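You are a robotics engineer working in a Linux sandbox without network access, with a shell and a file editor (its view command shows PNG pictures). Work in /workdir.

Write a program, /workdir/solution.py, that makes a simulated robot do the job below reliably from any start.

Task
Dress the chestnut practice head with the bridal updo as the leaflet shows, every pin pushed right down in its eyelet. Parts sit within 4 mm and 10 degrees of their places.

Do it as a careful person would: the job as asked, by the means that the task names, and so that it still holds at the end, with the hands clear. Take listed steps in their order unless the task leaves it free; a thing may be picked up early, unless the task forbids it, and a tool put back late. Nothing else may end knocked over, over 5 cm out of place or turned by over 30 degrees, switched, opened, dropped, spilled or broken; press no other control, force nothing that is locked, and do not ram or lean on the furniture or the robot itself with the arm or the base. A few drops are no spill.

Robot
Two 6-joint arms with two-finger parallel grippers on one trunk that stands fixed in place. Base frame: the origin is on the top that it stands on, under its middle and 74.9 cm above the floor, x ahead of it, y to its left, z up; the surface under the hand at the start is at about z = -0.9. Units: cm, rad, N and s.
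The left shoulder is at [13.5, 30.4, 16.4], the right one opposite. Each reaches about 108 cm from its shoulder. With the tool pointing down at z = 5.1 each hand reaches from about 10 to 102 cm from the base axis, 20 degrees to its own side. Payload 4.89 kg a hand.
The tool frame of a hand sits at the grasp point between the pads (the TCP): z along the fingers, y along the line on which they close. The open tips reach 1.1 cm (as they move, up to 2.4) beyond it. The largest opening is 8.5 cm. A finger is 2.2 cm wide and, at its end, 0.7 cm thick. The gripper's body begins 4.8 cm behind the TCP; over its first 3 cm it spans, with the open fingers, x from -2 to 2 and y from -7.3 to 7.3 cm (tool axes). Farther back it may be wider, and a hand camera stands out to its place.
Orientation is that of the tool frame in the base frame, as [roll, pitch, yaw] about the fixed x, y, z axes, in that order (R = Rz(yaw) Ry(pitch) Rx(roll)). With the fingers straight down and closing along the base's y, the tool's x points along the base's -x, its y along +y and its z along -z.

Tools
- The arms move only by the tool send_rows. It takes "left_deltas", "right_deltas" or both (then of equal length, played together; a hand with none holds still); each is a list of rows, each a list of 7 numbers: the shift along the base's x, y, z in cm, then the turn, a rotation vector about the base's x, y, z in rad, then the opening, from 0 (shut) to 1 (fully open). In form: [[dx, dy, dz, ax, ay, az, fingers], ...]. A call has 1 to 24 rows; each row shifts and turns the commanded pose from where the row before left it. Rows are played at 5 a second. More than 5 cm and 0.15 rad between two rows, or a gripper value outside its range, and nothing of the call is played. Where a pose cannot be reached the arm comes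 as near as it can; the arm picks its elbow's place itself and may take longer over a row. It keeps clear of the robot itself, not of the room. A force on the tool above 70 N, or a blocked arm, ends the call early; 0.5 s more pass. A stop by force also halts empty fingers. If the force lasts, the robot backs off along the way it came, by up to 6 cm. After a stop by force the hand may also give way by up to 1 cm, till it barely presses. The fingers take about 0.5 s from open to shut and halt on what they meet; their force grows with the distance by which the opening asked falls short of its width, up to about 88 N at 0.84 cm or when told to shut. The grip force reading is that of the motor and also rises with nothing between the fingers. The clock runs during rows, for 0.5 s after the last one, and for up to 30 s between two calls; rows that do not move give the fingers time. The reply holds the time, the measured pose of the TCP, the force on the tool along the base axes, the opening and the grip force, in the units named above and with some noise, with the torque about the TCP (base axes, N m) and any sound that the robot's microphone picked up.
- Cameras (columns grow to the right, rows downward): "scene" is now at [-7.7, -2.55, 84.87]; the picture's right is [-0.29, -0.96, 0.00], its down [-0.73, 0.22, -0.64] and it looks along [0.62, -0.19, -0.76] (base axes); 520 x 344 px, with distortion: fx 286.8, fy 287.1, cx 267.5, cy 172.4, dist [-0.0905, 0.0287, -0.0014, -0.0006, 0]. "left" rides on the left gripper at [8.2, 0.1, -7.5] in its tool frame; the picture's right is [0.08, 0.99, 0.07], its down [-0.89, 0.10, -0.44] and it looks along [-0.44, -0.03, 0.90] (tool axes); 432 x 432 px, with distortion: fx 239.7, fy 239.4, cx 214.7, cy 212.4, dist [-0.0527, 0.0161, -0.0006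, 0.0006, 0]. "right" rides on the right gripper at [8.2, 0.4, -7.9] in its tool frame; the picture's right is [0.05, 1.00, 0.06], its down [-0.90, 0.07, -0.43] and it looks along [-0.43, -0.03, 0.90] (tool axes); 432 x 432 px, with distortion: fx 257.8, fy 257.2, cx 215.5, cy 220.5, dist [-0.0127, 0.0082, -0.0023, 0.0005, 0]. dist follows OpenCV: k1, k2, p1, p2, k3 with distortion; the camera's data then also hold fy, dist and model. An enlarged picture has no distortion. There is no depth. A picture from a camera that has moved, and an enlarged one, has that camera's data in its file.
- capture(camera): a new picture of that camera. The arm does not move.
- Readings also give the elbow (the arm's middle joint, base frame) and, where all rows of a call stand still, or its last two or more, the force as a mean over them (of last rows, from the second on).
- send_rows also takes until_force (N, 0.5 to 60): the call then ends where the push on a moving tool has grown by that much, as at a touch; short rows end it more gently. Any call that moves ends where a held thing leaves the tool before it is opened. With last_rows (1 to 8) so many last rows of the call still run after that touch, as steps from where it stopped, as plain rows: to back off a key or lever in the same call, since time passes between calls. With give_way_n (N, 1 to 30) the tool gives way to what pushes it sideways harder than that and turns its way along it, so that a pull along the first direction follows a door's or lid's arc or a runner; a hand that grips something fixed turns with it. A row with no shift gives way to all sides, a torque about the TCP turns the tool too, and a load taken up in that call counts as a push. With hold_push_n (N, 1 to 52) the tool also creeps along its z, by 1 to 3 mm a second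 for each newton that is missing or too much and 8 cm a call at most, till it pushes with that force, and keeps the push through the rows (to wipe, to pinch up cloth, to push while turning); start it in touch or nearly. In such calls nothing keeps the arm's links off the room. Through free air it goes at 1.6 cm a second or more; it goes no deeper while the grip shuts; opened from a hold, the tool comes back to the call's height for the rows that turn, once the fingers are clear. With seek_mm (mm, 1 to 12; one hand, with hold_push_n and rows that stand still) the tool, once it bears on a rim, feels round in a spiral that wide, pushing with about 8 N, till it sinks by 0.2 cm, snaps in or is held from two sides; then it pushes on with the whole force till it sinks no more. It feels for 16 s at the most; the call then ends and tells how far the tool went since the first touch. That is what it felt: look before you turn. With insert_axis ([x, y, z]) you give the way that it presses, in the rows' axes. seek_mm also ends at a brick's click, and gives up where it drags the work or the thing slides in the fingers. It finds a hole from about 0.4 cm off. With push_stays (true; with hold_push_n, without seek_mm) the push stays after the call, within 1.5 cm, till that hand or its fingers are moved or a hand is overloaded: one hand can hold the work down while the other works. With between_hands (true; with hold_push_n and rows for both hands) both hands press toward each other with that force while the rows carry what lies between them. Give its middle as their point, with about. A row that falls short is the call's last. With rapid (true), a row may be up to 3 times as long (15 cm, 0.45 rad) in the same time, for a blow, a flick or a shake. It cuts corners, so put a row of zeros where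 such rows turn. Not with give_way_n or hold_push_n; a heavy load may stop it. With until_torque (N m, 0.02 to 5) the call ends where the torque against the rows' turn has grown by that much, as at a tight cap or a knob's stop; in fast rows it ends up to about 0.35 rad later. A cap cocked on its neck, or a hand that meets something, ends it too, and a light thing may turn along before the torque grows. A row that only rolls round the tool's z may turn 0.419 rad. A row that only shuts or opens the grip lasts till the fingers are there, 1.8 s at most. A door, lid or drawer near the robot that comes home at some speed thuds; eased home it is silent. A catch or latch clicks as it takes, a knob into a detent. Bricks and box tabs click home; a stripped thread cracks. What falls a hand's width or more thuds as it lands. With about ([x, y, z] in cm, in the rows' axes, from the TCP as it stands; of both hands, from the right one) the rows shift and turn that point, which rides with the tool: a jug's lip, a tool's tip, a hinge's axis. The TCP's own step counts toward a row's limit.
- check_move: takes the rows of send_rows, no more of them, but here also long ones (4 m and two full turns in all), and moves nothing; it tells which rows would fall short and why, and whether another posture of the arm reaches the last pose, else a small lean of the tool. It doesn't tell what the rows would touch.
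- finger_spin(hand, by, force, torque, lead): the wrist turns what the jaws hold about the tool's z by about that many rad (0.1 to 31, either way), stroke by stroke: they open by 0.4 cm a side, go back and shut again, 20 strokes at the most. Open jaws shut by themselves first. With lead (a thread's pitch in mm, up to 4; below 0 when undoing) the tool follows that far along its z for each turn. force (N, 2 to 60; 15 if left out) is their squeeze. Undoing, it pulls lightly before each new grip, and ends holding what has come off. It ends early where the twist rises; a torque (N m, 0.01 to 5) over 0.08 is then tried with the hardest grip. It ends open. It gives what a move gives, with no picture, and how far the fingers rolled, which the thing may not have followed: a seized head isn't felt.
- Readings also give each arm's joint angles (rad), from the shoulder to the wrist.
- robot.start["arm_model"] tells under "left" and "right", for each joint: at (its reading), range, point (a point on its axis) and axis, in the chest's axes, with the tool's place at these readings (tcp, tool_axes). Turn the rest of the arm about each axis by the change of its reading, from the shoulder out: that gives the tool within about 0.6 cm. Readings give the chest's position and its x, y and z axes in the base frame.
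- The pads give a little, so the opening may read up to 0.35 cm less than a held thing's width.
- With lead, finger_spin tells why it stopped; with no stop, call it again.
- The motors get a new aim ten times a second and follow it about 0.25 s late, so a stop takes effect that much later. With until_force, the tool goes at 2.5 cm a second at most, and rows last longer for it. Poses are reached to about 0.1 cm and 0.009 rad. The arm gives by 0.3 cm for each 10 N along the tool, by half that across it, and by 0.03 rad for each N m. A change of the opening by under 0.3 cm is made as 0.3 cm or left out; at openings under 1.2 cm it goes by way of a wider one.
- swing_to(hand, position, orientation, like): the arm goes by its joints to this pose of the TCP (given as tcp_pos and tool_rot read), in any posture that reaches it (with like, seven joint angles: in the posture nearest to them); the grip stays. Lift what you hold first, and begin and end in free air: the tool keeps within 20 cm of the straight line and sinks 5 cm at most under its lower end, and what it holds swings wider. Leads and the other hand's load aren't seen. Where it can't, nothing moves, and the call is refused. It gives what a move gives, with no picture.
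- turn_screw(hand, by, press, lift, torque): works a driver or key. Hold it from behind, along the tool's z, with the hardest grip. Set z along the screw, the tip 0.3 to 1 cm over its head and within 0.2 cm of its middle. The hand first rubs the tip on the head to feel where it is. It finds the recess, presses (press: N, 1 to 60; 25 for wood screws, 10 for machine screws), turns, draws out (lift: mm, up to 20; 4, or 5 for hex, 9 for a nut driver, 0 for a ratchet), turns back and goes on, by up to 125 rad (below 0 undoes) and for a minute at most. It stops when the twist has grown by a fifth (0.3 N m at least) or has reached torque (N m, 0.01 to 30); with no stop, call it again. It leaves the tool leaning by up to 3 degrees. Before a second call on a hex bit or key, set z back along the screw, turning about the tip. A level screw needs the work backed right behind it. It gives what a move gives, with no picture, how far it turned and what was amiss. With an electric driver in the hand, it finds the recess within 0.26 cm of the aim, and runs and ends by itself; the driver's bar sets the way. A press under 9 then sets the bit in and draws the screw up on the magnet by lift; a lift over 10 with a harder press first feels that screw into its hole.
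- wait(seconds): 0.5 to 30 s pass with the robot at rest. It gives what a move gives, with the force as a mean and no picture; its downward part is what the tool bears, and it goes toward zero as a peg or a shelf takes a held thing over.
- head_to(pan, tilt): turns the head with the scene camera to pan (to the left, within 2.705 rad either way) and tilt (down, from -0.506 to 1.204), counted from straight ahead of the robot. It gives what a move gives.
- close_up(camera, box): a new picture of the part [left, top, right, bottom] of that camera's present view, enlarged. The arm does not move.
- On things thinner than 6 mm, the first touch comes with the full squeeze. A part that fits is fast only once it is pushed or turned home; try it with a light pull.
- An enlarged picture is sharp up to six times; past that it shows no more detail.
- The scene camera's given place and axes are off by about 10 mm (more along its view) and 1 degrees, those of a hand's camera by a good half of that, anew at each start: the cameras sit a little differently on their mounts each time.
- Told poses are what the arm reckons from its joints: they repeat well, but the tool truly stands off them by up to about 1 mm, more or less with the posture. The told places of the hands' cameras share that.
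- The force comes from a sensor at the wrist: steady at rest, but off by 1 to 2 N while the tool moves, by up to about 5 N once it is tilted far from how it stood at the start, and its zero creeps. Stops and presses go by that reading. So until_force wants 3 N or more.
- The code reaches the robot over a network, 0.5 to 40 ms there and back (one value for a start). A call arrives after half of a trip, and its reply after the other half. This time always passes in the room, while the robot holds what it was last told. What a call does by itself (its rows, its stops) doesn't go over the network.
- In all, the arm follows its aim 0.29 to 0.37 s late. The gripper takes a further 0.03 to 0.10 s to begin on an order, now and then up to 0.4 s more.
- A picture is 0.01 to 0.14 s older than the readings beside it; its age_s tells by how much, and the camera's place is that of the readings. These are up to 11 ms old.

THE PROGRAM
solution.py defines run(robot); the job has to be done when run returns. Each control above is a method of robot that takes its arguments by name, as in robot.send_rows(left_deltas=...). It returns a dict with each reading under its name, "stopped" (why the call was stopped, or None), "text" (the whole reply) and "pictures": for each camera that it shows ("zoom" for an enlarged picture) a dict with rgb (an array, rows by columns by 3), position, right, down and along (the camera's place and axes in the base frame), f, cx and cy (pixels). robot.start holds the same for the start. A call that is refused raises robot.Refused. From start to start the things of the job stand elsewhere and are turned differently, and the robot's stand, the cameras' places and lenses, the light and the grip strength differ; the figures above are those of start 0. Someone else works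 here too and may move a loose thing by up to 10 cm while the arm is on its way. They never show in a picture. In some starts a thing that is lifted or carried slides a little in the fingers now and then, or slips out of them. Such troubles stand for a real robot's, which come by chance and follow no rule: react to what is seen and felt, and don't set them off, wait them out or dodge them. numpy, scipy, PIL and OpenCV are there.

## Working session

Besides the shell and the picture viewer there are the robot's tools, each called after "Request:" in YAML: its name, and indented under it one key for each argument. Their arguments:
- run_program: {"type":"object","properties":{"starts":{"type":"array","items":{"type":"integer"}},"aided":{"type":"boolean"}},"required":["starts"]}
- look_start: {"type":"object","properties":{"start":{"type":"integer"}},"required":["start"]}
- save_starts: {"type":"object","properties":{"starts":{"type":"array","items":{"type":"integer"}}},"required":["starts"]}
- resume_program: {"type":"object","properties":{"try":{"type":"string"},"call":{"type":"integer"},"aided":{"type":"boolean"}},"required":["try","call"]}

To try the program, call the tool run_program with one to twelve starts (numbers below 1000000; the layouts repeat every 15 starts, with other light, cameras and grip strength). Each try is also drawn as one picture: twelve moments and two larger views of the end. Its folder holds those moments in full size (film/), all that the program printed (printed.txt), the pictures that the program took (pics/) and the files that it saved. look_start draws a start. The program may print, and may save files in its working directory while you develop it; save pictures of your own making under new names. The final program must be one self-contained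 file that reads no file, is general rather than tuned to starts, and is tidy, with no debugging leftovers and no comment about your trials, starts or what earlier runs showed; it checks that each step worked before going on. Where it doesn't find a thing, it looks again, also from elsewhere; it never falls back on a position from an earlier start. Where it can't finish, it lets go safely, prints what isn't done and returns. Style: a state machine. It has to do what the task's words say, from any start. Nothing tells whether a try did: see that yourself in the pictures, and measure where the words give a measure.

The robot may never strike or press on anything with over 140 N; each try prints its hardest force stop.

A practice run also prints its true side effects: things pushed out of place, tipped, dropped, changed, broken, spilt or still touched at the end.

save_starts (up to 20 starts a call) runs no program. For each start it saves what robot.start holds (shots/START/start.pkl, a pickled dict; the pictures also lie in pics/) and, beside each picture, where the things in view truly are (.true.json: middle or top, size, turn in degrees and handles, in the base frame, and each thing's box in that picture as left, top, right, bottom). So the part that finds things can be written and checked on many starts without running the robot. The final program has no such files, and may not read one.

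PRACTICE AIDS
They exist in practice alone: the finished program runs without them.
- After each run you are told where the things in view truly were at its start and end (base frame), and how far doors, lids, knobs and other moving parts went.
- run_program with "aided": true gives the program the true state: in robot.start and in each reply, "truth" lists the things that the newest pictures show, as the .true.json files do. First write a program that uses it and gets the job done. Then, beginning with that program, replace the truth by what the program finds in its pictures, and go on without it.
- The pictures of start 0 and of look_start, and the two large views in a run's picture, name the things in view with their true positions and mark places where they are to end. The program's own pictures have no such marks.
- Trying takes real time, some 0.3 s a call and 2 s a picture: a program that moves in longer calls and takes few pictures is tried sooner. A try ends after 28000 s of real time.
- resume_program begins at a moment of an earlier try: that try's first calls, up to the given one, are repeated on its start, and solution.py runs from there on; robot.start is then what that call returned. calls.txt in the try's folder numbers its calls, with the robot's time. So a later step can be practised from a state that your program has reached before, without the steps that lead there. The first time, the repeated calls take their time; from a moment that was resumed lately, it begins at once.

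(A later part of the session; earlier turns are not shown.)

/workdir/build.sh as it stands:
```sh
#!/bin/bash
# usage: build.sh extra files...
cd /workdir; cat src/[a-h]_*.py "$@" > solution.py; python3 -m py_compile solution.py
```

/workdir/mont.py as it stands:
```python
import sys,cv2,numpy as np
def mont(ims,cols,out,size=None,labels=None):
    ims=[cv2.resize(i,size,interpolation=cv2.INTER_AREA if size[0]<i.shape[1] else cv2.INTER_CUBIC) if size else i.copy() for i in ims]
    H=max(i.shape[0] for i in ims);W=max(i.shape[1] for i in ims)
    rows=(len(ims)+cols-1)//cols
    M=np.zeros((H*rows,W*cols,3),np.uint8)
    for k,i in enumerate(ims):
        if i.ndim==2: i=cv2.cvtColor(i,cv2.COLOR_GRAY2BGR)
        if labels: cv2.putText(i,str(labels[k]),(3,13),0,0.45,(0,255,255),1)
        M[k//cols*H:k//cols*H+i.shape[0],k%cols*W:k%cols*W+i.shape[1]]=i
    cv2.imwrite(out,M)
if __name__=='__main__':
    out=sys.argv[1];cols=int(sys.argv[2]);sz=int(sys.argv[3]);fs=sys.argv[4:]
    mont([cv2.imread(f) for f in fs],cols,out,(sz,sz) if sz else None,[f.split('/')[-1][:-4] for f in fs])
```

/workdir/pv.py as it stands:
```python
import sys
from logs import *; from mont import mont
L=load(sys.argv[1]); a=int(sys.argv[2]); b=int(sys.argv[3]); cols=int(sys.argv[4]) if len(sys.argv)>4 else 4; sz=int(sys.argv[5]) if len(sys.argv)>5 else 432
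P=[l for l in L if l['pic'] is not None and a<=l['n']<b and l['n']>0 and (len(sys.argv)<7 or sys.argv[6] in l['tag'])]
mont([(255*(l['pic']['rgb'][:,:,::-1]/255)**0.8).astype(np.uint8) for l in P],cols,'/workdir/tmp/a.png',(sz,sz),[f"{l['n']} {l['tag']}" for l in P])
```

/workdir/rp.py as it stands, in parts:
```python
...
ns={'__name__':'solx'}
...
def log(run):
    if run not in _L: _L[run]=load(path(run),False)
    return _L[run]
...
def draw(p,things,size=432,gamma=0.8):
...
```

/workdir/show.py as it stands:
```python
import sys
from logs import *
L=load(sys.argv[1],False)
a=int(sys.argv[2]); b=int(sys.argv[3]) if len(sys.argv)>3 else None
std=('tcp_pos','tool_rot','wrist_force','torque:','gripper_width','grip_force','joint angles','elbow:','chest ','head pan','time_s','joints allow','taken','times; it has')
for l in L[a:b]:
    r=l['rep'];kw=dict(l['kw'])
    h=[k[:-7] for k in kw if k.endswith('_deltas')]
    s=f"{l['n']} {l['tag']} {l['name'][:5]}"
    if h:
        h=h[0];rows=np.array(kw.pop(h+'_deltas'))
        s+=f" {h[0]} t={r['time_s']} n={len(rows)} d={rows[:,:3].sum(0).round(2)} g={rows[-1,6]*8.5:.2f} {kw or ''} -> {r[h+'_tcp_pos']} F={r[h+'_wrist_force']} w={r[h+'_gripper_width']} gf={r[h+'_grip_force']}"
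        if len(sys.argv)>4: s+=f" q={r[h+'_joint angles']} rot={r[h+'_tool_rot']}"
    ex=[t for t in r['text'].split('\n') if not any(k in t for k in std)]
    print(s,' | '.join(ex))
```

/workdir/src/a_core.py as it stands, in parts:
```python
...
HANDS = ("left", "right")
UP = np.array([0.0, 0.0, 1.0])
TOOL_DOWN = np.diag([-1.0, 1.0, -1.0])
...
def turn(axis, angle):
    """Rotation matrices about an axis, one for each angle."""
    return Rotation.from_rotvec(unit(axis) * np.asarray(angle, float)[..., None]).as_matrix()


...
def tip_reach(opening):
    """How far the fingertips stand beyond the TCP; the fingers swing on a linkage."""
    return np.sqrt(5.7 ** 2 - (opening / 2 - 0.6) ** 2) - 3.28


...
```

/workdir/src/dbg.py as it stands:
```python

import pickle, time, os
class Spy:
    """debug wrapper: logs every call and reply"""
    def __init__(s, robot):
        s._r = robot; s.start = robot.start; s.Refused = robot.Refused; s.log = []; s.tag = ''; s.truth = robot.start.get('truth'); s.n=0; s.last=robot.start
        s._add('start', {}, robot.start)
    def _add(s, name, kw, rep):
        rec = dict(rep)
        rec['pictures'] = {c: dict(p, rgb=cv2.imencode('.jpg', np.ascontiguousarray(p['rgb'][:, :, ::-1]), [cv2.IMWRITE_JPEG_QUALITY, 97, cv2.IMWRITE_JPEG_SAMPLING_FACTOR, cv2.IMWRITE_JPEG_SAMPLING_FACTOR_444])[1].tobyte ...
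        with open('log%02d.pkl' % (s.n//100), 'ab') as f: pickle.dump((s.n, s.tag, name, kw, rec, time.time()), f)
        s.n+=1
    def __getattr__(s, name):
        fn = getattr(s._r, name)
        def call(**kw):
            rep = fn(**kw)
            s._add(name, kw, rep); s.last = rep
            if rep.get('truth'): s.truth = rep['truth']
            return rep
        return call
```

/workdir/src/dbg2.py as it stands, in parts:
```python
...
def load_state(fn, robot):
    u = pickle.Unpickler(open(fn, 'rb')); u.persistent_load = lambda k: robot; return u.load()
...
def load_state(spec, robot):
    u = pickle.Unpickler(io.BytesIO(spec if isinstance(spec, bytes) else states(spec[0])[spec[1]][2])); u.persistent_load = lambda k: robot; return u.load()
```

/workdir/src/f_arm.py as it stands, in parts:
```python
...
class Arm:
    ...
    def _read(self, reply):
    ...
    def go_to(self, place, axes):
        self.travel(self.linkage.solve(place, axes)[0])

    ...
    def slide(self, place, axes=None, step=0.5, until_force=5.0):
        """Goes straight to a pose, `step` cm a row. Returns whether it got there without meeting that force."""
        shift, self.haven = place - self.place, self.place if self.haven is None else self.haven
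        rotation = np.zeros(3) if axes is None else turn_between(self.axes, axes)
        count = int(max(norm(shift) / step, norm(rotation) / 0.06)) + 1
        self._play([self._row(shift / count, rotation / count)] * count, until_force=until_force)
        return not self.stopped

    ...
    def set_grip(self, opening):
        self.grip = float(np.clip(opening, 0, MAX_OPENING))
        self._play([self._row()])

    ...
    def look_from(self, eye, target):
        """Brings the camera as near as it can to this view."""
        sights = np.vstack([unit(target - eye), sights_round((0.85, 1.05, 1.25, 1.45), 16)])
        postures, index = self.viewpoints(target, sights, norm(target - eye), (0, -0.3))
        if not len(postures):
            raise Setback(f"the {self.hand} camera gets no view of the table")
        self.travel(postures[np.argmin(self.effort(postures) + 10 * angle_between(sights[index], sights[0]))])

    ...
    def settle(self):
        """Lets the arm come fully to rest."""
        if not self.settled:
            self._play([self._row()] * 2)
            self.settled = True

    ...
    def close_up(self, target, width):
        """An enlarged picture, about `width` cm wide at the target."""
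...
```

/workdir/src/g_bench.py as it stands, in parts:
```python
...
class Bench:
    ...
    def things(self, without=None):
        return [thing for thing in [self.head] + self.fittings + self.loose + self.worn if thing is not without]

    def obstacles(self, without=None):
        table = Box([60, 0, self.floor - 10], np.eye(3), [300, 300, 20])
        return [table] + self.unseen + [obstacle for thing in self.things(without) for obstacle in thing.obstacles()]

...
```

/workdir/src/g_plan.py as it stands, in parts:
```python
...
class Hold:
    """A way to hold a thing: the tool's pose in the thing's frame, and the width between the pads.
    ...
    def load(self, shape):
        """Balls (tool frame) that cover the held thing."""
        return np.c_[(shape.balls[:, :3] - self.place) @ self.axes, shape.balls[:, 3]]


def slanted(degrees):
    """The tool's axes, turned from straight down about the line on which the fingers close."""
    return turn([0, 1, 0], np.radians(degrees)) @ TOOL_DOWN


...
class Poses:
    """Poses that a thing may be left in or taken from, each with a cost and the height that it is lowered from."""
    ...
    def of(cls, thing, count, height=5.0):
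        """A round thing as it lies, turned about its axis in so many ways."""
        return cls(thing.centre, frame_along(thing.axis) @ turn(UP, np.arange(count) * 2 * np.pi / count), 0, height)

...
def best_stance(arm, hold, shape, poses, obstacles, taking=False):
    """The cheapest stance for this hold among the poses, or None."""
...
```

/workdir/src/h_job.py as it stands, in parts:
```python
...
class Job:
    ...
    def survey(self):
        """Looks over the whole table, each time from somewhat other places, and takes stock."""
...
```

```bash
cd /workdir && for n in 15 17 18 22 26 27; do echo "== $n"; grep Setback runs/024_start$n/trace.txt | uniq -c | head -12; done; head -30 runs/024_start15/trace.txt;  head -40 runs/024_start17/trace.txt; du -sh runs/024*; df -h . | tail -1
```

```text
== 15
      1 Setback in check_hoop: the bun is not on the head.
      5 Setback in survey: not every bun was found.
      2 Setback in pick: the fingers met something at the bun.
      1 Setback in check_hoop: the bun is not on the head.
      6 Setback in survey: not every bun was found.
      1 Setback in check_hoop: the bun is not on the head.
      7 Setback in survey: not every bun was found.
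      1 Setback in check_hoop: the bun is not on the head.
      6 Setback in survey: not every bun was found.
== 17
      1 Setback in check_hoop: the bun is not on the head.
      1 Setback in inspect: the bun is not where it was.
      2 Setback in survey: not every bun was found.
      1 Setback in check_hoop: the bun is not on the head.
      2 Setback in survey: not every bun was found.
      1 Setback in check_hoop: the bun is not on the head.
     22 Setback in survey: not every bun was found.
== 18
      1 Setback in survey: the screws of the head's foot were not found.
      1 Setback in carry: the left arm was stopped: stopped in row 24 (left hand): the held thing left the tool; the commanded pose is now the measured one.
      6 Setback in pick: the fingers missed the curl.
     22 Setback in survey: not every curl was found.
== 22
      1 Setback in survey: the screws of the head's foot were not found.
     29 Setback in survey: the ring was not found.
== 26
      2 Setback in survey: the screws of the head's foot were not found.
     16 Setback in survey: the ring was not found.
      1 Setback in survey: the screws of the head's foot were not found.
     11 Setback in survey: the ring was not found.
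== 27
      4 Setback in survey: the screws of the head's foot were not found.
     26 Setback in survey: the ring was not found.
[0] find_head n=1 t=None cpu=0.1 
[1] calibrate n=5 t=None cpu=3.3 
[2] survey n=78 t=None cpu=11.6 scale 0.934 top [ 77.56 -20.48  20.72] dir -14.5 fittings 3
[3] inspect n=129 t=None cpu=0.2 bun [ 63.18 -26.12   0.76] [0. 0. 1.]
[4] plan n=135 t=None cpu=0.0 right direct=True cost 2.5 slant 26
[5] pick n=135 t=203.8 cpu=0.0 w 3.93 of 3.97
[6] carry n=143 t=207.5 cpu=0.0 
[7] align n=144 t=None cpu=0.2 off [-0.06 -0.07  3.11] axis [0.01 0.   1.  ] short 0.15 shares [0.74 0.72 0.79]
[8] lower n=153 t=226.4 cpu=0.0 
Setback in check_hoop: the bun is not on the head.
[9] check_hoop n=159 t=None cpu=0.2 
[10] recover n=165 t=None cpu=0.0 
Setback in survey: not every bun was found.
[11] survey n=165 t=None cpu=9.5 scale 0.934 top [ 77.56 -20.48  20.72] dir -14.5 fittings 3
[12] recover n=209 t=294.7 cpu=0.0 
Setback in survey: not every bun was found.
[13] survey n=210 t=None cpu=10.6 scale 0.934 top [ 77.56 -20.48  20.72] dir -14.5 fittings 3
[14] recover n=254 t=356.6 cpu=0.0 
Setback in survey: not every bun was found.
[15] survey n=255 t=None cpu=12.4 scale 0.934 top [ 77.56 -20.48  20.72] dir -14.5 fittings 3
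[16] recover n=299 t=421.9 cpu=0.0 
Setback in survey: not every bun was found.
[17] survey n=300 t=None cpu=10.7 scale 0.934 top [ 77.56 -20.48  20.72] dir -14.5 fittings 4
[18] recover n=345 t=485.2 cpu=0.0 
Setback in survey: not every bun was found.
[19] survey n=346 t=None cpu=9.8 scale 0.934 top [ 77.56 -20.48  20.72] dir -14.5 fittings 3
[20] recover n=390 t=547.4 cpu=0.0 
[21] survey n=391 t=None cpu=10.2 scale 0.934 top [ 77.56 -20.48  20.72] dir -14.5 fittings 3
[22] inspect n=435 t=None cpu=0.2 bun [ 62.33 -55.89   0.76] [0. 0. 1.]
[23] plan n=441 t=None cpu=0.0 right direct=True cost 2.5 slant 26
[0] find_head n=1 t=None cpu=0.2 
[1] calibrate n=5 t=None cpu=2.9 
[2] survey n=60 t=None cpu=12.1 scale 1.067 top [77.03  1.12 23.82] dir 3.5 fittings 3
[3] inspect n=110 t=None cpu=0.2 bun [ 82.95 -11.64   1.03] [0. 0. 1.]
[4] plan n=116 t=None cpu=0.0 right direct=True cost 3.0 slant 26
[5] pick n=116 t=195.1 cpu=0.2 w 4.44 of 4.53
[6] carry n=126 t=200.6 cpu=0.1 
[7] align n=127 t=218.6 cpu=0.2 
[8] align n=138 t=None cpu=0.3 off [-0.   -0.    3.49] axis [-0. -0.  1.] short 0.35 shares [0.76 0.67 0.65]
[9] lower n=147 t=241.2 cpu=0.0 
Setback in check_hoop: the bun is not on the head.
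[10] check_hoop n=153 t=None cpu=0.2 
[11] recover n=159 t=None cpu=0.0 
[12] survey n=159 t=None cpu=10.3 scale 1.067 top [77.03  1.12 23.82] dir 3.5 fittings 3
Setback in inspect: the bun is not where it was.
[13] inspect n=203 t=None cpu=0.2 bun [ 92.68 -53.3    1.03] [0. 0. 1.]
[14] recover n=209 t=None cpu=0.0 
Setback in survey: not every bun was found.
[15] survey n=209 t=None cpu=12.3 scale 1.067 top [77.03  1.12 23.82] dir 3.5 fittings 3
[16] recover n=253 t=383.0 cpu=0.0 
Setback in survey: not every bun was found.
[17] survey n=254 t=None cpu=13.4 scale 1.067 top [77.03  1.12 23.82] dir 3.5 fittings 4
[18] recover n=298 t=448.1 cpu=0.0 
[19] survey n=299 t=None cpu=11.8 scale 1.067 top [77.03  1.12 23.82] dir 3.5 fittings 3
[20] inspect n=343 t=None cpu=0.2 bun [ 71.08 -37.99   1.03] [0. 0. 1.]
[21] plan n=349 t=None cpu=0.0 right direct=True cost 2.5 slant 26
[22] pick n=349 t=533.4 cpu=0.0 w 4.32 of 4.53
[23] carry n=357 t=538.6 cpu=0.0 
[24] align n=358 t=553.7 cpu=0.2 
[25] align n=369 t=None cpu=0.2 off [0.05 0.   3.53] axis [-0.  0.  1.] short 0.55 shares [0.78 0.74 0.64]
[26] lower n=378 t=573.2 cpu=0.0 
Setback in check_hoop: the bun is not on the head.
[27] check_hoop n=384 t=None cpu=0.2 
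[28] recover n=390 t=None cpu=0.0 
Setback in survey: not every bun was found.
[29] survey n=390 t=None cpu=10.5 scale 1.067 top [77.03  1.12 23.82] dir 3.5 fittings 4
[30] recover n=435 t=641.8 cpu=0.0 
Setback in survey: not every bun was found.
[31] survey n=436 t=None cpu=11.2 scale 1.067 top [77.03  1.12 23.82] dir 3.5 fittings 3
[32] recover n=480 t=705.6 cpu=0.0 
279M	runs/024_start15
249M	runs/024_start17
245M	runs/024_start18
188M	runs/024_start22
215M	runs/024_start26
218M	runs/024_start27
/dev/vda        252G  3.6G   78G   5% /
```

```bash
cd /workdir && python3 show.py runs/024_start15 153 160; python3 show.py runs/024_start17 147 154; cat > q.py <<'E'
from rp import *
P=[]
for run,a,b in (('024_15',144,165),('024_17',138,159)):
    P+=[cv2.imdecode(np.frombuffer(l['pic']['rgb'],np.uint8),1) for l in log(run)[a:b] if l['name']=='close_up']
mont(P,5,'tmp/a.png',(300,300))
E
python3 q.py
```

```text
153 8 lower send_ r t=218.7 n=2 d=[-0.14  0.18 -0.2 ] g=2.67 {'until_force': 5.0} -> [75.6, -23.15, 24.95] F=[1.1, 0.2, 0.7] w=3.93 gf=73.6 
154 8 lower send_ r t=219.6 n=1 d=[-0.01 -0.01 -0.38] g=2.67 {'until_force': 5.0} -> [75.61, -23.15, 24.59] F=[1.0, 0.2, 0.9] w=3.93 gf=73.6 
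155 8 lower send_ r t=221.8 n=8 d=[-0.02 -0.01 -0.92] g=2.67 {'until_force': 3} -> [75.6, -23.13, 23.73] F=[0.8, 0.3, 0.6] w=3.93 gf=73.7 
156 8 lower send_ r t=223.8 n=7 d=[-0.01 -0.03 -1.55] g=2.67 {'until_force': 3} -> [75.63, -23.12, 22.21] F=[0.8, 0.2, 1.0] w=3.93 gf=73.7 
157 8 lower send_ r t=224.8 n=1 d=[0. 0. 0.] g=4.48  -> [75.6, -23.2, 22.17] F=[-0.2, -0.2, 1.2] w=4.47 gf=0.0 left_mean force: [0.42, -0.59, -1.34] | right_mean force: [-0.02, -0.29, 0.8]
158 8 lower send_ r t=226.4 n=9 d=[-1.04 -1.44  3.58] g=4.48 {'until_force': 10} -> [75.24, -23.56, 23.3] F=[1.7, 0.9, 0.9] w=4.47 gf=0.7 stopped in row 5 (right hand): the force on the tool changed by as much as was asked; the commanded pose now lies on the row's line, as far along as the tool got
159 9 check_hoop send_ r t=228.3 n=6 d=[-1.42 -6.   15.21] g=4.48  -> [73.88, -29.63, 38.47] F=[0.7, 0.4, 0.3] w=4.47 gf=0.0 
147 9 lower send_ r t=232.6 n=1 d=[-0.    0.01 -0.22] g=3.23 {'until_force': 5.0} -> [78.3, -2.35, 27.99] F=[-1.7, 0.9, -0.6] w=4.39 gf=74.5 
148 9 lower send_ r t=233.4 n=1 d=[ 0.03  0.02 -0.42] g=3.23 {'until_force': 5.0} -> [78.33, -2.35, 27.57] F=[-1.9, 0.5, -0.4] w=4.39 gf=74.7 
149 9 lower send_ r t=235.7 n=8 d=[-0.    0.02 -0.9 ] g=3.23 {'until_force': 3} -> [78.33, -2.34, 26.7] F=[-1.8, 1.2, 0.3] w=4.39 gf=74.2 
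150 9 lower send_ r t=237.7 n=7 d=[-0.    0.01 -1.64] g=3.23 {'until_force': 3} -> [78.34, -2.32, 25.07] F=[-2.2, 0.1, 0.1] w=4.39 gf=75.0 
151 9 lower send_ r t=238.8 n=1 d=[0. 0. 0.] g=4.94  -> [78.36, -2.34, 25.05] F=[-1.4, -0.5, -0.6] w=4.97 gf=0.0 left_mean force: [0.35, -3.11, 0.13] | right_mean force: [-1.67, -0.14, -0.39]
152 9 lower send_ r t=241.2 n=9 d=[ 0.6  -1.6   3.62] g=4.94 {'until_force': 10} -> [79.02, -3.94, 28.65] F=[-2.5, 1.2, -0.8] w=4.97 gf=0.0 
153 10 check_hoop send_ r t=243.0 n=5 d=[-0.66 -4.28 10.93] g=4.94  -> [78.33, -8.22, 39.62] F=[-1.8, 0.9, -1.4] w=4.97 gf=0.1 
```

View /workdir/tmp/a.png

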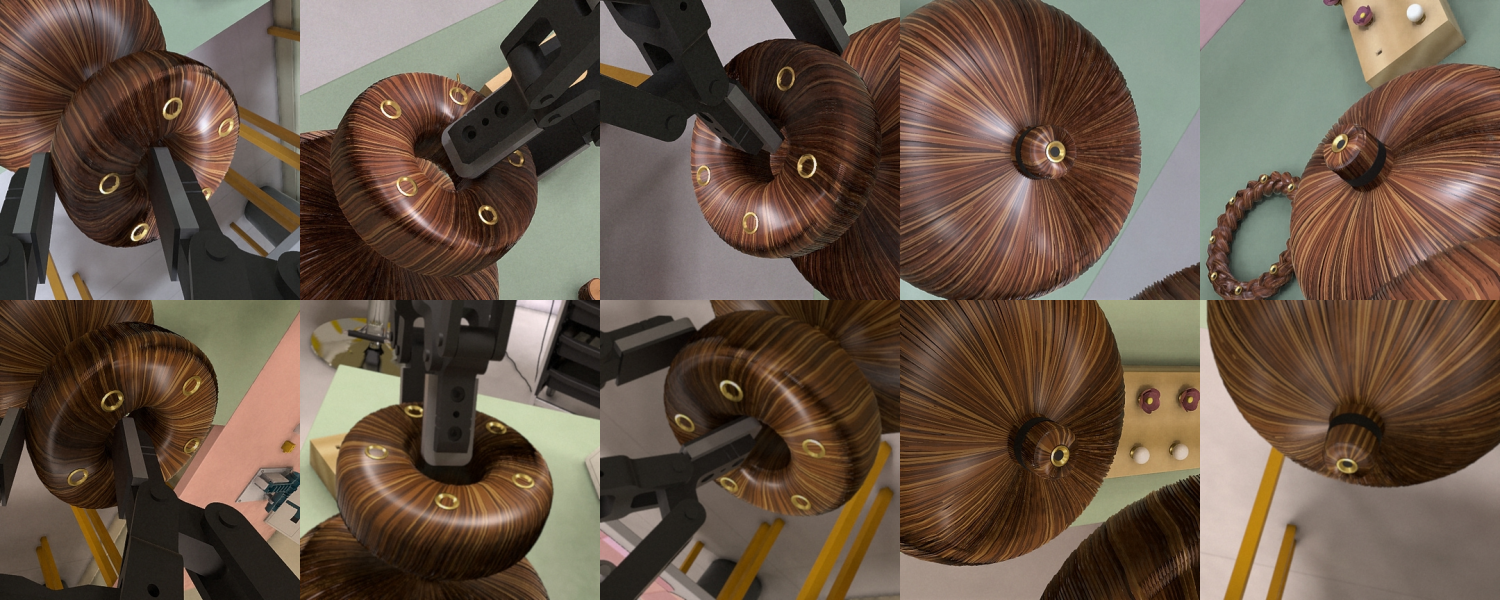

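```bash
cd /workdir && cat >> src/dbg2.py <<'E'
def resume(run, k, robot):
    np.set_printoptions(precision=2, suppress=True, linewidth=200)
    job, name, _ = load_state(('/workdir/runs/' + run.replace('_', '_start'), k), Spy(robot))
    if 'left_tcp_pos' in robot.start:
        for a in job.arms: a._read(robot.start)
    return job
def true_thing(job, name):
    t = [t for t in job.robot.truth or [] if name in t['name']]
    return [(np.round(x['middle'], 2), x.get('turn_deg', x.get('turn'))) for x in t]
E
cat > src/x.py <<'E'
def run(robot):
    job = resume('024_17', 9, robot); arm = job.arm; w = arm.partner; top = job.bench.top
    side = arm.axes[:, 0] * np.sign(arm.axes[0, 0]) * -1
    w.look_from(top + 22 * side + 9 * UP, top)
    def see(tag):
        w.close_up(top + UP, 13); print(tag, arm.place, arm.force, arm.opening, [t for t in job.robot.truth if 'bun' in t['name']][:1])
    see('held')
    arm.set_grip(arm.opening + 0.55); see('open')
    for k in range(4):
        arm.slide(arm.place - 0.5 * arm.axes[:, 2], until_force=10); see('up')
E
./build.sh src/dbg.py src/dbg2.py src/x.py; sed -n 148,153p runs/024_start17/calls.txt
```

```text
148 233.4 s send_rows
149 235.7 s send_rows
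150 237.7 s send_rows
151 238.8 s send_rows
152 241.2 s send_rows
153 243.0 s send_rows
```

Request:
resume_program:
  try: "024_start17"
  call: 150
  aided: true

```text
start 17: the program ran to its end; ended at 246 s after 13 calls; force stops 0; side effects: updo bun is still touched; picture: runs/025_start17/film.png
truly, at the start (base frame, cm): hair bun middle [82.8, -11.8, 0.9], turned -110.0 degrees; plait ring middle [57.6, 14.5, 0.3], turned 69.0 degrees; pin curl middle [81.4, -19.8, 0.5], turned -14.0 degrees; pin curl middle [73.6, -33.0, 1.4], turned -125.0 degrees; pin curl middle [67.8, -17.9, 1.4], turned -65.0 degrees; pin curl middle [66.4, -10.6, 1.4], turned 180.0 degrees; pin curl middle [86.3, -41.2, 1.4], turned -36.0 degrees; pearl pin middle [83.2, 19.3, 2.6], turned 167.0 degrees; blossom pin middle [78.1, 19.0, 2.4], turned 129.0 degrees; pearl pin middle [82.8, 24.4, 2.6], turned -57.0 degrees; blossom pin middle [77.8, 24.0, 2.4], turned -48.0 degrees; pearl pin middle [82.5, 29.4, 2.6], turned -156.0 degrees; blossom pin middle [77.4, 29.1, 2.4], turned 144.0 degrees; pearl pin middle [82.2, 34.5, 2.6], turned 10.0 degrees; blossom pin middle [77.1, 34.1, 2.4], turned 173.0 degrees; rose pin middle [75.0, -27.8, 0.1], turned -142.0 degrees
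truly, at the end (base frame, cm): hair bun middle [77.3, 0.6, 25.4], turned -50.0 degrees; plait ring middle [57.6, 14.5, 0.3], turned 69.0 degrees; pin curl middle [81.4, -19.8, 0.5], turned -14.0 degrees; pin curl middle [73.6, -33.0, 1.4], turned -125.0 degrees; pin curl middle [67.8, -17.9, 1.4], turned -65.0 degrees; pin curl middle [66.4, -10.6, 1.4], turned 180.0 degrees; pin curl middle [86.3, -41.2, 1.4], turned -36.0 degrees; pearl pin middle [83.2, 19.3, 2.6], turned 167.0 degrees; blossom pin middle [78.1, 19.0, 2.4], turned 129.0 degrees; pearl pin middle [82.8, 24.4, 2.6], turned -57.0 degrees; blossom pin middle [77.8, 24.0, 2.4], turned -48.0 degrees; pearl pin middle [82.5, 29.4, 2.6], turned -156.0 degrees; blossom pin middle [77.4, 29.1, 2.4], turned 144.0 degrees; pearl pin middle [82.2, 34.5, 2.6], turned 10.0 degrees; blossom pin middle [77.1, 34.1, 2.4], turned 173.0 degrees; rose pin middle [75.0, -27.8, 0.1], turned -142.0 degrees
held [78.33 -2.31 25.09] [-2.2  0.1  0.1] 4.39 [{'name': 'hair bun', 'centre': [77.1, 1.0, 23.4], 'size': [9.6, 9.7, 3.6], 'yaw': -50.0, 'tilt': 0, 'foot_top_z': [21.5, 25.2]}]
open [78.35 -2.35 25.06] [-1.4 -0.5 -0.1] 4.97 [{'name': 'hair bun', 'centre': [77.0, 1.2, 23.6], 'size': [9.6, 9.7, 3.6], 'yaw': -50.0, 'tilt': 1, 'foot_top_z': [21.6, 25.5]}]
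up [78.42 -2.52 25.5 ] [-1.8  1.  -0.9] 4.97 [{'name': 'hair bun', 'centre': [77.0, 1.1, 24.0], 'size': [9.6, 9.7, 3.6], 'yaw': -50.0, 'tilt': 0, 'foot_top_z': [22.2, 25.9]}]
up [78.55 -2.74 25.95] [-2.3  1.  -1.1] 4.97 [{'name': 'hair bun', 'centre': [77.2, 0.9, 24.5], 'size': [9.6, 9.7, 3.6], 'yaw': -50.0, 'tilt': 0, 'foot_top_z': [22.6, 26.3]}]
up [78.52 -2.78 26.27] [-3.6  5.7 -3.5] 4.97 [{'name': 'hair bun', 'centre': [77.2, 0.9, 24.8], 'size': [9.6, 9.7, 3.6], 'yaw': -50.0, 'tilt': 0, 'foot_top_z': [23.0, 26.6]}]
up [78.64 -3.08 26.88] [-1.6  1.1  0.1] 4.97 [{'name': 'hair bun', 'centre': [77.3, 0.6, 25.4], 'size': [9.6, 9.7, 3.6], 'yaw': -50.0, 'tilt': 0, 'foot_top_z': [23.6, 27.3]}]
```

```bash
cd /workdir && python3 pv.py runs/025_start17 0 20 4 370 && python3 -c "
import cv2;i=cv2.imread('tmp/a.png');cv2.imwrite('tmp/a.png',i[:370])"
```

```text
(no output)
```

View /workdir/tmp/a.png

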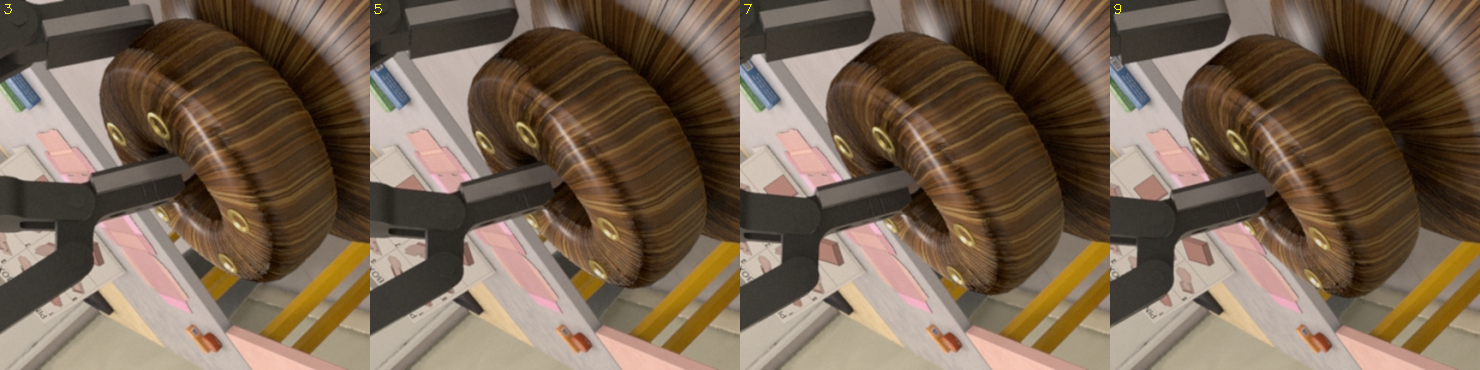

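```bash
cd /workdir
cat > src/x.py <<'E'
def run(robot):
    job = resume('024_17', 4, robot); arm = job.arms[1]; bun = job.part; sh = bun.shape; s = sh.scale
    def truth():
        arm.close_up(bun.centre, 30); t = [t for t in job.robot.truth if 'bun' in t['name']][0]
        return np.array(t['centre']), t['tilt'], t['yaw']
    def trial(tag, place, axes, width, play, squeeze, lift=True):
        holds = [Hold(place, axes @ turn(UP, f), width, (play,)) for f in (0, np.pi)]
        st = [best_stance(arm, h, sh, Poses.of(bun, 36), job.bench.obstacles(bun), True) for h in holds]
        if not any(st): print(tag, 'none'); return
        t = min(filter(None, st), key=lambda x: x.cost)
        arm.set_grip(t.opening); arm.go_to(t.place + t.empty_way, t.axes)
        bun.centre[:2] = truth()[0][:2]
        t = best_stance(arm, t.hold, sh, Poses.of(bun, 36), job.bench.obstacles(bun), True); arm.go_to(t.place + t.empty_way, t.axes)
        ok = arm.slide(t.place, t.axes, 0.3); arm.set_grip(width - squeeze); arm.settle()
        w, gf = arm.opening, job.robot.last['right_grip_force']
        arm.slide(t.place + 2 * UP); a = truth(); w2 = arm.opening
        arm.slide(t.place); arm.set_grip(min(arm.opening + play, 8.5)); arm.slide(t.place + 0.5 * t.empty_way); b = truth()
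        print(tag, ok, 'w', w, w2, 'gf', gf, 'lifted', a[0] - bun.centre, a[1], 'left', b[0] - bun.centre, b[1])
        if b[0][2] > bun.centre[2] + 1: raise SystemExit
        arm.slide(t.place + t.empty_way); bun.centre[:2] = b[0][:2]
    for d in (0.4, 0.8):
        trial(f'vertical {d}', np.array([0, 2.65 * s, sh.top - d + tip_reach(4)]), TOOL_DOWN, 3.75 * s, 0.6, 0.7)
    for sl, d in ((45, 0.8), (30, 0.8)):
        R = slanted(sl); c = R @ [1.1, 0, tip_reach(3.6)]; c2 = R @ [-1.1, 0, tip_reach(3.6)]; c = min(c, c2, key=lambda v: v[2])
        mid = 0 if sl == 45 else 0.35
        trial(f'corner {sl} {d}', np.array([-mid * np.sign(R[0, 2]), 2.75 * s, sh.top - d]) - c, R, 3.5 * s, 0.8, 0.7)
    for w in (8.2,):
        x = np.sqrt((4.5 * s) ** 2 - w * w / 4)
        trial(f'chord {w}', np.array([x + 1.1, 0, sh.bottom + 0.4 + tip_reach(w)]), TOOL_DOWN, w, 8.5 - w, 0.7)
E
./build.sh src/dbg.py src/dbg2.py src/x.py
```

```text
(no output)
```

Request:
resume_program:
  try: "024_start17"
  call: 114
  aided: true

```text
start 17: the program ran to its end; ended at 296 s after 87 calls; force stops 0; side effects: none; picture: runs/026_start17/film.png
truly, at the start (base frame, cm): hair bun middle [82.8, -11.8, 0.9], turned -110.0 degrees; plait ring middle [57.6, 14.5, 0.3], turned 69.0 degrees; pin curl middle [81.4, -19.8, 0.5], turned -14.0 degrees; pin curl middle [73.6, -33.0, 1.4], turned -125.0 degrees; pin curl middle [67.8, -17.9, 1.4], turned -65.0 degrees; pin curl middle [66.4, -10.6, 1.4], turned 180.0 degrees; pin curl middle [86.3, -41.2, 1.4], turned -36.0 degrees; pearl pin middle [83.2, 19.3, 2.6], turned 167.0 degrees; blossom pin middle [78.1, 19.0, 2.4], turned 129.0 degrees; pearl pin middle [82.8, 24.4, 2.6], turned -57.0 degrees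; blossom pin middle [77.8, 24.0, 2.4], turned -48.0 degrees; pearl pin middle [82.5, 29.4, 2.6], turned -156.0 degrees; blossom pin middle [77.4, 29.1, 2.4], turned 144.0 degrees; pearl pin middle [82.2, 34.5, 2.6], turned 10.0 degrees; blossom pin middle [77.1, 34.1, 2.4], turned 173.0 degrees; rose pin middle [75.0, -27.8, 0.1], turned -142.0 degrees
truly, at the end (base frame, cm): hair bun middle [82.6, -11.9, 0.9], turned -109.0 degrees; plait ring middle [57.6, 14.5, 0.3], turned 69.0 degrees; pin curl middle [81.4, -19.8, 0.5], turned -14.0 degrees; pin curl middle [73.6, -33.0, 1.4], turned -125.0 degrees; pin curl middle [67.8, -17.9, 1.4], turned -65.0 degrees; pin curl middle [66.4, -10.6, 1.4], turned 180.0 degrees; pin curl middle [86.3, -41.2, 1.4], turned -36.0 degrees; pearl pin middle [83.2, 19.3, 2.6], turned 167.0 degrees; blossom pin middle [78.1, 19.0, 2.4], turned 129.0 degrees; pearl pin middle [82.8, 24.4, 2.6], turned -57.0 degrees; blossom pin middle [77.8, 24.0, 2.4], turned -48.0 degrees; pearl pin middle [82.5, 29.4, 2.6], turned -156.0 degrees; blossom pin middle [77.4, 29.1, 2.4], turned 144.0 degrees; pearl pin middle [82.2, 34.5, 2.6], turned 10.0 degrees; blossom pin middle [77.1, 34.1, 2.4], turned 173.0 degrees; rose pin middle [75.0, -27.8, 0.1], turned -142.0 degrees
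vertical 0.4 True w 3.31 3.31 gf 0.8 lifted [ 0.    0.   -0.13] 0 left [ 0.    0.   -0.13] 0
vertical 0.8 True w 3.65 3.65 gf 38.3 lifted [0.   0.   1.77] 0 left [ 0.    0.1  -0.13] 0
corner 45 0.8 True w 3.41 3.41 gf 33.3 lifted [-0.2  -0.1   1.87] 0 left [-0.2  -0.1  -0.13] 0
corner 30 0.8 True w 3.29 3.29 gf 20.0 lifted [-0.1   0.    1.77] 0 left [-0.1   0.   -0.13] 0
chord 8.2 True w 8.23 8.23 gf 72.2 lifted [0.   0.   1.77] 0 left [ 0.1  -0.1  -0.13] 0
```

```bash
cd /workdir && python3 -c "
import pickle
for t in pickle.load(open('runs/022_start17/things.pkl','rb')):
    if 'pin' not in t['name'] or 'holder' in t['name']: print(t)
"; cat > q.py <<'E'
from rp import *
import re
for n in (15,17,18):
    L=log(f'024_{n}')
    print(n,[(round(l['rep'][h+'_gripper_width']-l['kw'][h+'_deltas'][0][6]*8.5,2),l['rep'][h+'_grip_force']) for l in L if 'pick' in l['tag'] for h in HANDS if len(l['kw'].get(h+'_deltas',[]))==1 and l['rep'][h+'_grip_force']>5][:8])
E
python3 q.py; grep -v "recover\|survey" runs/024_start18/trace.txt | sed -n '13,200p' | grep -v "carry n\|lower n" | cut -d' ' -f1-3,6- | head -75
```

```text
{'name': 'hair bun', 'centre': [82.8, -11.8, 0.9], 'size': [9.6, 9.7, 3.6], 'yaw': -110.0, 'tilt': 0, 'foot_top_z': [-0.9, 2.7]}
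{'name': 'plait ring', 'centre': [57.6, 14.5, 0.3], 'size': [15.5, 15.5, 2.3], 'yaw': 69.0, 'tilt': 0, 'foot_top_z': [-1.6, 2.2]}
15 [(1.26, 74.1), (1.32, 73.6), (1.32, 73.7), (1.26, 73.8)]
17 [(1.21, 74.1), (1.14, 74.3), (1.21, 74.6)]
18 [(1.32, 58.8), (1.2, 58.6), (0.69, 36.0), (0.66, 36.1), (0.69, 36.9), (0.69, 36.2), (0.61, 34.6), (0.61, 34.5)]
[15] pick n=216 w 2.3 of 2.40
[17] align n=225 off [0.03 0.13 5.04] axis [0.02 0.01 1.  ] short 2.15 shares [0.8  0.77 0.81]
[19] check_hoop n=240 off [-0.16 -0.06  0.12] turn [-0.49  0.01  1.28]
[20] inspect n=246 pearl [84.93 26.16  3.92] [-0.01  0.    1.  ]
[21] plan n=252 left direct=True cost 1.3 slant 0
[22] pick n=252 w 1.36 of 1.37
[24] align n=263 off [-0.07 -0.03  2.68] axis [0.02 0.01 1.  ] short 0.10 shares [0.51 0.87 0.88]
[26] press n=279 proud -0.12
[27] inspect n=283 pearl [85.11 21.7   3.96] [-0.02 -0.    1.  ]
[28] plan n=289 left direct=True cost 1.6 slant 10
[29] pick n=289 w 1.33 of 1.37
[31] align n=298 off [0.05 0.05 2.59] axis [0.01 0.   1.  ] short 0.33 shares [0.76 0.63]
[33] press n=311 proud -0.05
[34] inspect n=315 pearl [84.72 30.62  4.01] [0.02 0.   1.  ]
[35] plan n=321 left direct=True cost 1.8 slant 20
[36] pick n=321 w 1.36 of 1.37
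[38] align n=330 off [-0.04 -0.03  2.58] axis [ 0.01 -0.01  1.  ] short 0.10 shares [0.32 0.83]
[40] press n=342 proud -0.15
[41] inspect n=346 pearl [85.31 17.24  3.9 ] [-0.01  0.    1.  ]
[42] plan n=352 left direct=True cost 1.9 slant 20
[43] pick n=352 w 1.36 of 1.37
[45] align n=361 off [-0.13 -0.09  2.79] axis [0.01 0.04 1.  ] short 0.10 shares [0.74 0.82]
[47] press n=373 proud -0.11
[48] inspect n=377 blossom [84.17 39.56  0.72] [0.64 0.77 0.03]
[49] plan n=383 left direct=True cost 5.0 slant 50
[50] pick n=383 w 1.79 of 1.88
Setback in carry: arm was stopped: stopped in row 24 (left hand): the held thing left the tool; the commanded pose is now the measured one.
[54] inspect n=437 blossom [48.05 -1.38  0.76] [-0.84  0.53  0.07]
[55] plan n=443 right direct=True cost 3.9 slant 40
[56] pick n=443 w 1.79 of 1.88
[58] align n=454 off [ 0.01 -0.04  2.62] axis [0.05 0.07 1.  ] short 0.79 shares [0.92 0.76]
[60] press n=466 proud -0.12
[61] inspect n=470 blossom [80.67 21.52  3.76] [-0.06 -0.03  1.  ]
[62] plan n=476 left direct=True cost 1.3 slant 0
[63] pick n=476 w 1.83 of 1.88
[65] align n=486 off [-0.03 -0.05  2.67] axis [ 0.04 -0.05  1.  ] short 0.10 shares [0.56 0.92 0.9 ]
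[67] press n=501 proud -0.05
[68] inspect n=505 blossom [80.81 17.09  3.78] [0.02 0.01 1.  ]
[69] plan n=511 left direct=True cost 2.6 slant 30
[70] pick n=511 w 1.83 of 1.88
[72] align n=520 off [-0.02  0.02  2.69] axis [-0.    0.01  1.  ] short 0.10 shares [0.3  0.91]
[74] press n=532 proud -0.09
[75] inspect n=536 blossom [80.42 25.97  3.75] [-0.04  0.    1.  ]
[76] plan n=542 left direct=True cost 2.9 slant 30
[77] pick n=542 w 1.83 of 1.88
[79] align n=552 off [-0.03  0.03  2.6 ] axis [-0.04 -0.01  1.  ] short 0.10 shares [0.32 0.44 0.63]
[81] press n=568 proud -0.04
[82] inspect n=572 curl [ 76.92 -21.64   1.01] [ 0.56 -0.83  0.02]
[83] plan n=578 right direct=True cost 2.7 slant 50
Setback in pick: missed the curl.
[84] pick n=578 w 1.83 of 2.43
[87] inspect n=632 curl [ 77.96 -23.39   0.6 ] [-0.01  0.   -1.  ]
[88] plan n=638 right direct=False cost 7.1 slant 150
Setback in pick: missed the curl.
[89] pick n=638 w 1.87 of 2.43
[92] inspect n=691 curl [ 77.99 -23.72   0.58] [-0.01  0.01 -1.  ]
[93] plan n=697 right direct=False cost 7.3 slant 150
Setback in pick: missed the curl.
[94] pick n=697 w 1.87 of 2.43
[97] inspect n=750 curl [ 78.01 -23.87   0.51] [-0.01  0.01 -1.  ]
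[98] plan n=756 right direct=False cost 7.4 slant 150
[99] pick n=756 w 1.91 of 2.43
[101] lay_down n=765 curl [ 63.89 -28.59   1.1 ] [-0.01  1.   -0.  ]
[102] inspect n=769 curl [ 63.95 -28.78   0.99] [0.03 1.   0.  ]
[103] plan n=775 right direct=True cost 2.8 slant 50
Setback in pick: missed the curl.
[104] pick n=775 w 1.87 of 2.43
[107] inspect n=828 curl [ 88.09 -24.26   0.89] [-0.78  0.62 -0.01]
[108] plan n=834 right direct=True cost 5.8 slant 70
Setback in pick: missed the curl.
[109] pick n=834 w 1.83 of 2.43
[112] inspect n=888 curl [ 63.8  -28.8    0.91] [ 0.02  1.   -0.02]
[113] plan n=894 left direct=True cost 3.0 slant 40
Setback in pick: missed the curl.
[114] pick n=894 w 1.87 of 2.43
```

```bash
cd /workdir && sed -i "s/'joints allow',/'joints allow','mean force',/" show.py; python3 show.py runs/024_start18 583 590; python3 show.py runs/024_start18 761 770;  python3 show.py runs/024_start18 780 786; python3 show.py runs/024_start18 388 394; grep -A8 "^\[114\]" runs/024_start18/trace.txt; cat > q.py <<'E'
from rp import *
ims=[]
for k in (83,88,103):
    j=job('024_18',k); ims+=[draw(p,[j.part],250) for p in j.views]
mont(ims,6,'tmp/a.png')
E
python3 q.py
```

```text
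583 84 pick send_ r t=914.8 n=4 d=[-0.04  0.   -0.97] g=3.63 {'until_force': 5.0} -> [77.67, -22.68, 2.64] F=[0.8, -0.4, 0.6] w=3.59 gf=0.0 
584 84 pick send_ r t=915.8 n=1 d=[0. 0. 0.] g=1.73  -> [77.68, -22.68, 2.66] F=[0.8, -0.5, 1.0] w=1.83 gf=7.3 
585 85 recover send_ r t=916.9 n=2 d=[0. 0. 0.] g=1.73  -> [77.68, -22.68, 2.66] F=[1.1, -0.5, 1.0] w=1.83 gf=6.6 
586 85 recover send_ r t=919.6 n=10 d=[-0.05  0.    4.92] g=1.73 {'until_force': 15} -> [77.58, -22.68, 7.5] F=[0.7, -0.5, -0.8] w=1.83 gf=7.2 
587 86 survey send_ r t=920.8 n=1 d=[0. 0. 0.] g=8.50  -> [77.58, -22.68, 7.49] F=[0.7, -0.7, -0.7] w=8.5 gf=0.1 
588 86 survey send_ l t=926.3 n=24 d=[-25.04  67.44  16.22] g=0.00  -> [58.0, 63.72, 43.05] F=[1.4, -1.6, 0.6] w=0.0 gf=43.9 
589 86 survey send_ l t=928.4 n=7 d=[-14.13   4.49   0.05] g=0.00  -> [43.89, 68.17, 43.02] F=[1.9, -1.3, 0.5] w=0.0 gf=45.1 
761 99 pick send_ r t=1163.0 n=4 d=[-0.01 -0.07 -0.94] g=3.63 {'until_force': 5.0} -> [77.06, -23.57, 2.79] F=[-0.3, 0.5, -0.6] w=3.63 gf=0.1 
762 99 pick send_ r t=1164.1 n=1 d=[0. 0. 0.] g=1.73  -> [77.02, -23.55, 2.87] F=[-1.0, 0.4, 1.3] w=1.91 gf=6.2 
763 99 pick send_ r t=1167.0 n=11 d=[0. 0. 5.] g=1.73 {'until_force': 15} -> [77.08, -23.58, 7.74] F=[-0.4, 0.8, -1.3] w=1.91 gf=6.0 
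764 100 carry send_ r t=1172.0 n=22 d=[-13.14  -7.32  -1.53] g=1.73  -> [63.96, -30.84, 6.21] F=[0.8, 0.3, -0.3] w=1.91 gf=5.6 
765 101 lay_down send_ r t=1173.9 n=6 d=[-0.02 -0.06 -3.  ] g=1.73 {'until_force': 5.0} -> [63.97, -30.92, 3.25] F=[1.2, 0.6, 0.5] w=1.91 gf=6.0 
766 101 lay_down send_ r t=1175.6 n=5 d=[-0.03  0.02 -1.04] g=1.73 {'until_force': 3} -> [63.88, -30.94, 2.17] F=[1.6, 0.2, 0.5] w=1.91 gf=6.3 
767 101 lay_down send_ r t=1176.7 n=1 d=[0. 0. 0.] g=2.51  -> [63.88, -30.94, 2.16] F=[1.6, 0.1, 0.6] w=2.54 gf=0.3 
768 101 lay_down send_ r t=1179.1 n=9 d=[0. 0. 4.] g=2.51 {'until_force': 10} -> [63.86, -30.92, 6.12] F=[1.3, 0.2, -0.1] w=2.54 gf=0.0 
769 102 inspect send_ r t=1181.0 n=6 d=[  2.34 -11.18   9.27] g=2.51  -> [66.2, -42.14, 15.45] F=[0.7, 0.5, -0.8] w=2.54 gf=0.0 
780 104 pick send_ r t=1194.5 n=5 d=[-0.04 -0.02 -1.  ] g=3.63 {'until_force': 5.0} -> [64.03, -27.47, 2.56] F=[-0.6, -0.7, -0.3] w=3.63 gf=0.1 
781 104 pick send_ r t=1195.6 n=1 d=[0. 0. 0.] g=1.73  -> [64.03, -27.47, 2.58] F=[-0.9, -0.8, 0.3] w=1.87 gf=6.1 
782 105 recover send_ r t=1196.7 n=2 d=[0. 0. 0.] g=1.73  -> [64.03, -27.47, 2.58] F=[-0.9, -0.7, 0.0] w=1.87 gf=5.7 
783 105 recover send_ r t=1199.3 n=10 d=[-0.1   0.03  4.96] g=1.73 {'until_force': 15} -> [63.9, -27.48, 7.55] F=[-0.4, -0.8, -1.4] w=1.87 gf=6.6 
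784 106 survey send_ r t=1200.6 n=1 d=[0. 0. 0.] g=8.50  -> [63.89, -27.48, 7.56] F=[-0.8, -1.0, -1.2] w=8.5 gf=0.0 
785 106 survey send_ l t=1205.1 n=19 d=[-13.91  67.19  -0.81] g=8.50  -> [43.84, 68.17, 43.1] F=[1.8, -1.0, -0.1] w=8.5 gf=0.0 
388 50 pick send_ l t=590.4 n=5 d=[ 0.08  0.01 -1.  ] g=3.08 {'until_force': 5.0} -> [84.75, 40.2, 2.7] F=[1.1, -0.3, 0.6] w=3.08 gf=0.1 
389 50 pick send_ l t=591.5 n=1 d=[0. 0. 0.] g=1.18  -> [84.75, 40.21, 2.71] F=[1.5, -0.4, 0.9] w=1.79 gf=34.6 
390 50 pick send_ l t=594.4 n=11 d=[0. 0. 5.] g=1.18 {'until_force': 15} -> [84.74, 40.24, 7.64] F=[0.5, -0.2, -1.4] w=1.79 gf=34.4 
391 51 carry send_ l t=599.5 n=24 d=[ -7.57 -43.04  28.54] g=1.18  -> [78.75, -1.66, 34.96] F=[0.5, -0.6, -0.8] w=1.13 gf=0.0 heard: thud | stopped in row 24 (left hand): the held thing left the tool; the commanded pose is now the measured one
392 52 recover send_ l t=600.6 n=2 d=[0. 0. 0.] g=1.18  -> [78.75, -1.69, 34.94] F=[1.4, -0.3, -0.8] w=1.13 gf=0.0 
393 53 survey send_ r t=601.9 n=1 d=[0. 0. 0.] g=8.50  -> [74.1, -18.39, 29.37] F=[0.7, 1.1, 0.5] w=8.5 gf=0.1 
[114] pick n=894 t=1362.4 cpu=0.1 w 1.87 of 2.43
[115] recover n=901 t=1366.2 cpu=0.0 
Setback in survey: not every curl was found.
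[116] survey n=903 t=None cpu=6.9 scale 0.942 top [79.12 -7.81 21.51] dir -0.5 fittings 3
[117] recover n=948 t=None cpu=0.0 
Setback in survey: not every curl was found.
[118] survey n=948 t=None cpu=6.2 scale 0.942 top [79.12 -7.81 21.51] dir -0.5 fittings 3
[119] recover n=992 t=None cpu=0.0 
Setback in survey: not every curl was found.
```

View /workdir/tmp/a.png

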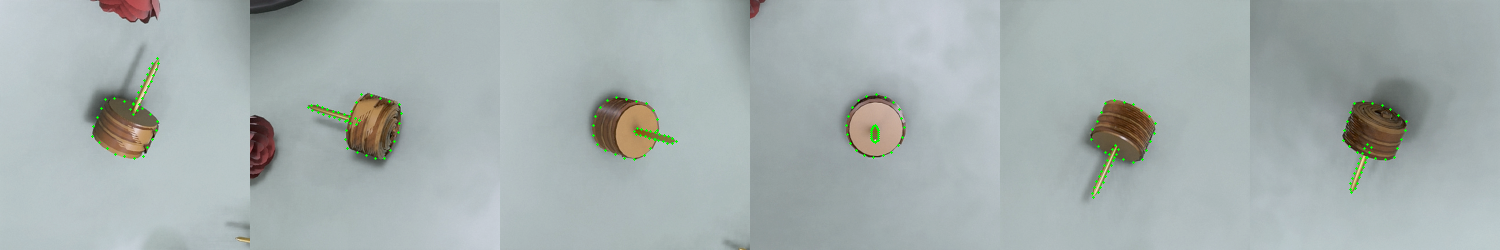

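```bash
cd /workdir
for n in 22 26 27; do grep survey runs/024_start$n/trace.txt | head -6; done; cat > q.py <<'E'
from rp import *
import sys
for n in (22,26,27,18):
    j=job(f'024_{n}',2)
    fs=ns['find_screws']
    def spy(p,h,s):
        global P; P=p
        return fs(p,h,s)
    ns['find_screws']=spy
    try: j.survey()
    except Setback as e: print(e)
    ns['find_screws']=fs
    th=pickle.load(open(f'runs/022_start{n}/things.pkl','rb'))
    print(n,j.bench.scale,j.bench.top,j.bench.floor,[ (t['size'][0]/9,t['foot_top_z']) for t in th if 'bun' in t['name']])
    pickle.dump((P,j.bench.head,j.bench.scale),open(f'tmp/scr{n}.pkl','wb'))
E
python3 q.py
```

```text
Setback in survey: the screws of the head's foot were not found.
[2] survey n=61 t=None cpu=2.0 scale 1.181 top [76.75 13.24 21.48] dir 9.3 fittings 0
Setback in survey: the ring was not found.
[4] survey n=111 t=None cpu=1.3 scale 1.181 top [76.75 13.24 21.48] dir 9.3 fittings 0
Setback in survey: the ring was not found.
[6] survey n=155 t=None cpu=1.1 scale 1.181 top [76.75 13.24 21.48] dir 9.3 fittings 0
Setback in survey: the screws of the head's foot were not found.
[2] survey n=63 t=None cpu=2.1 scale 1.138 top [79.49  4.95 24.69] dir 4.3 fittings 0
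Setback in survey: the screws of the head's foot were not found.
[4] survey n=113 t=None cpu=2.1 scale 1.175 top [79.49  4.95 24.69] dir 4.3 fittings 0
Setback in survey: the ring was not found.
[6] survey n=163 t=None cpu=1.2 scale 1.175 top [79.49  4.95 24.69] dir 4.3 fittings 0
Setback in survey: the screws of the head's foot were not found.
[2] survey n=60 t=None cpu=2.0 scale 1.076 top [80.15 -6.25 23.76] dir -3.0 fittings 0
Setback in survey: the screws of the head's foot were not found.
[4] survey n=110 t=None cpu=2.0 scale 1.080 top [80.15 -6.25 23.76] dir -3.0 fittings 0
Setback in survey: the screws of the head's foot were not found.
[6] survey n=160 t=None cpu=1.9 scale 1.103 top [80.15 -6.25 23.76] dir -3.0 fittings 0
the screws of the head's foot were not found
22 1.1184479976486474 [76.75 13.24 21.48] -4.302780423828345 [(0.9333333333333333, [-0.2, 3.0])]
26 1.0880715968892634 [79.49  4.95 24.69] -0.38752809775078845 [(1.0777777777777777, [-0.2, 3.4])]
the screws of the head's foot were not found
27 1.0879858340573774 [80.15 -6.25 23.76] -1.3178745666678466 [(1.0333333333333334, [-0.1, 3.3])]
the screws of the head's foot were not found
18 1.094051123711585 [79.12 -7.81 21.51] -3.7051408431324653 [(0.9333333333333333, [-0.2, 2.9])]
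```

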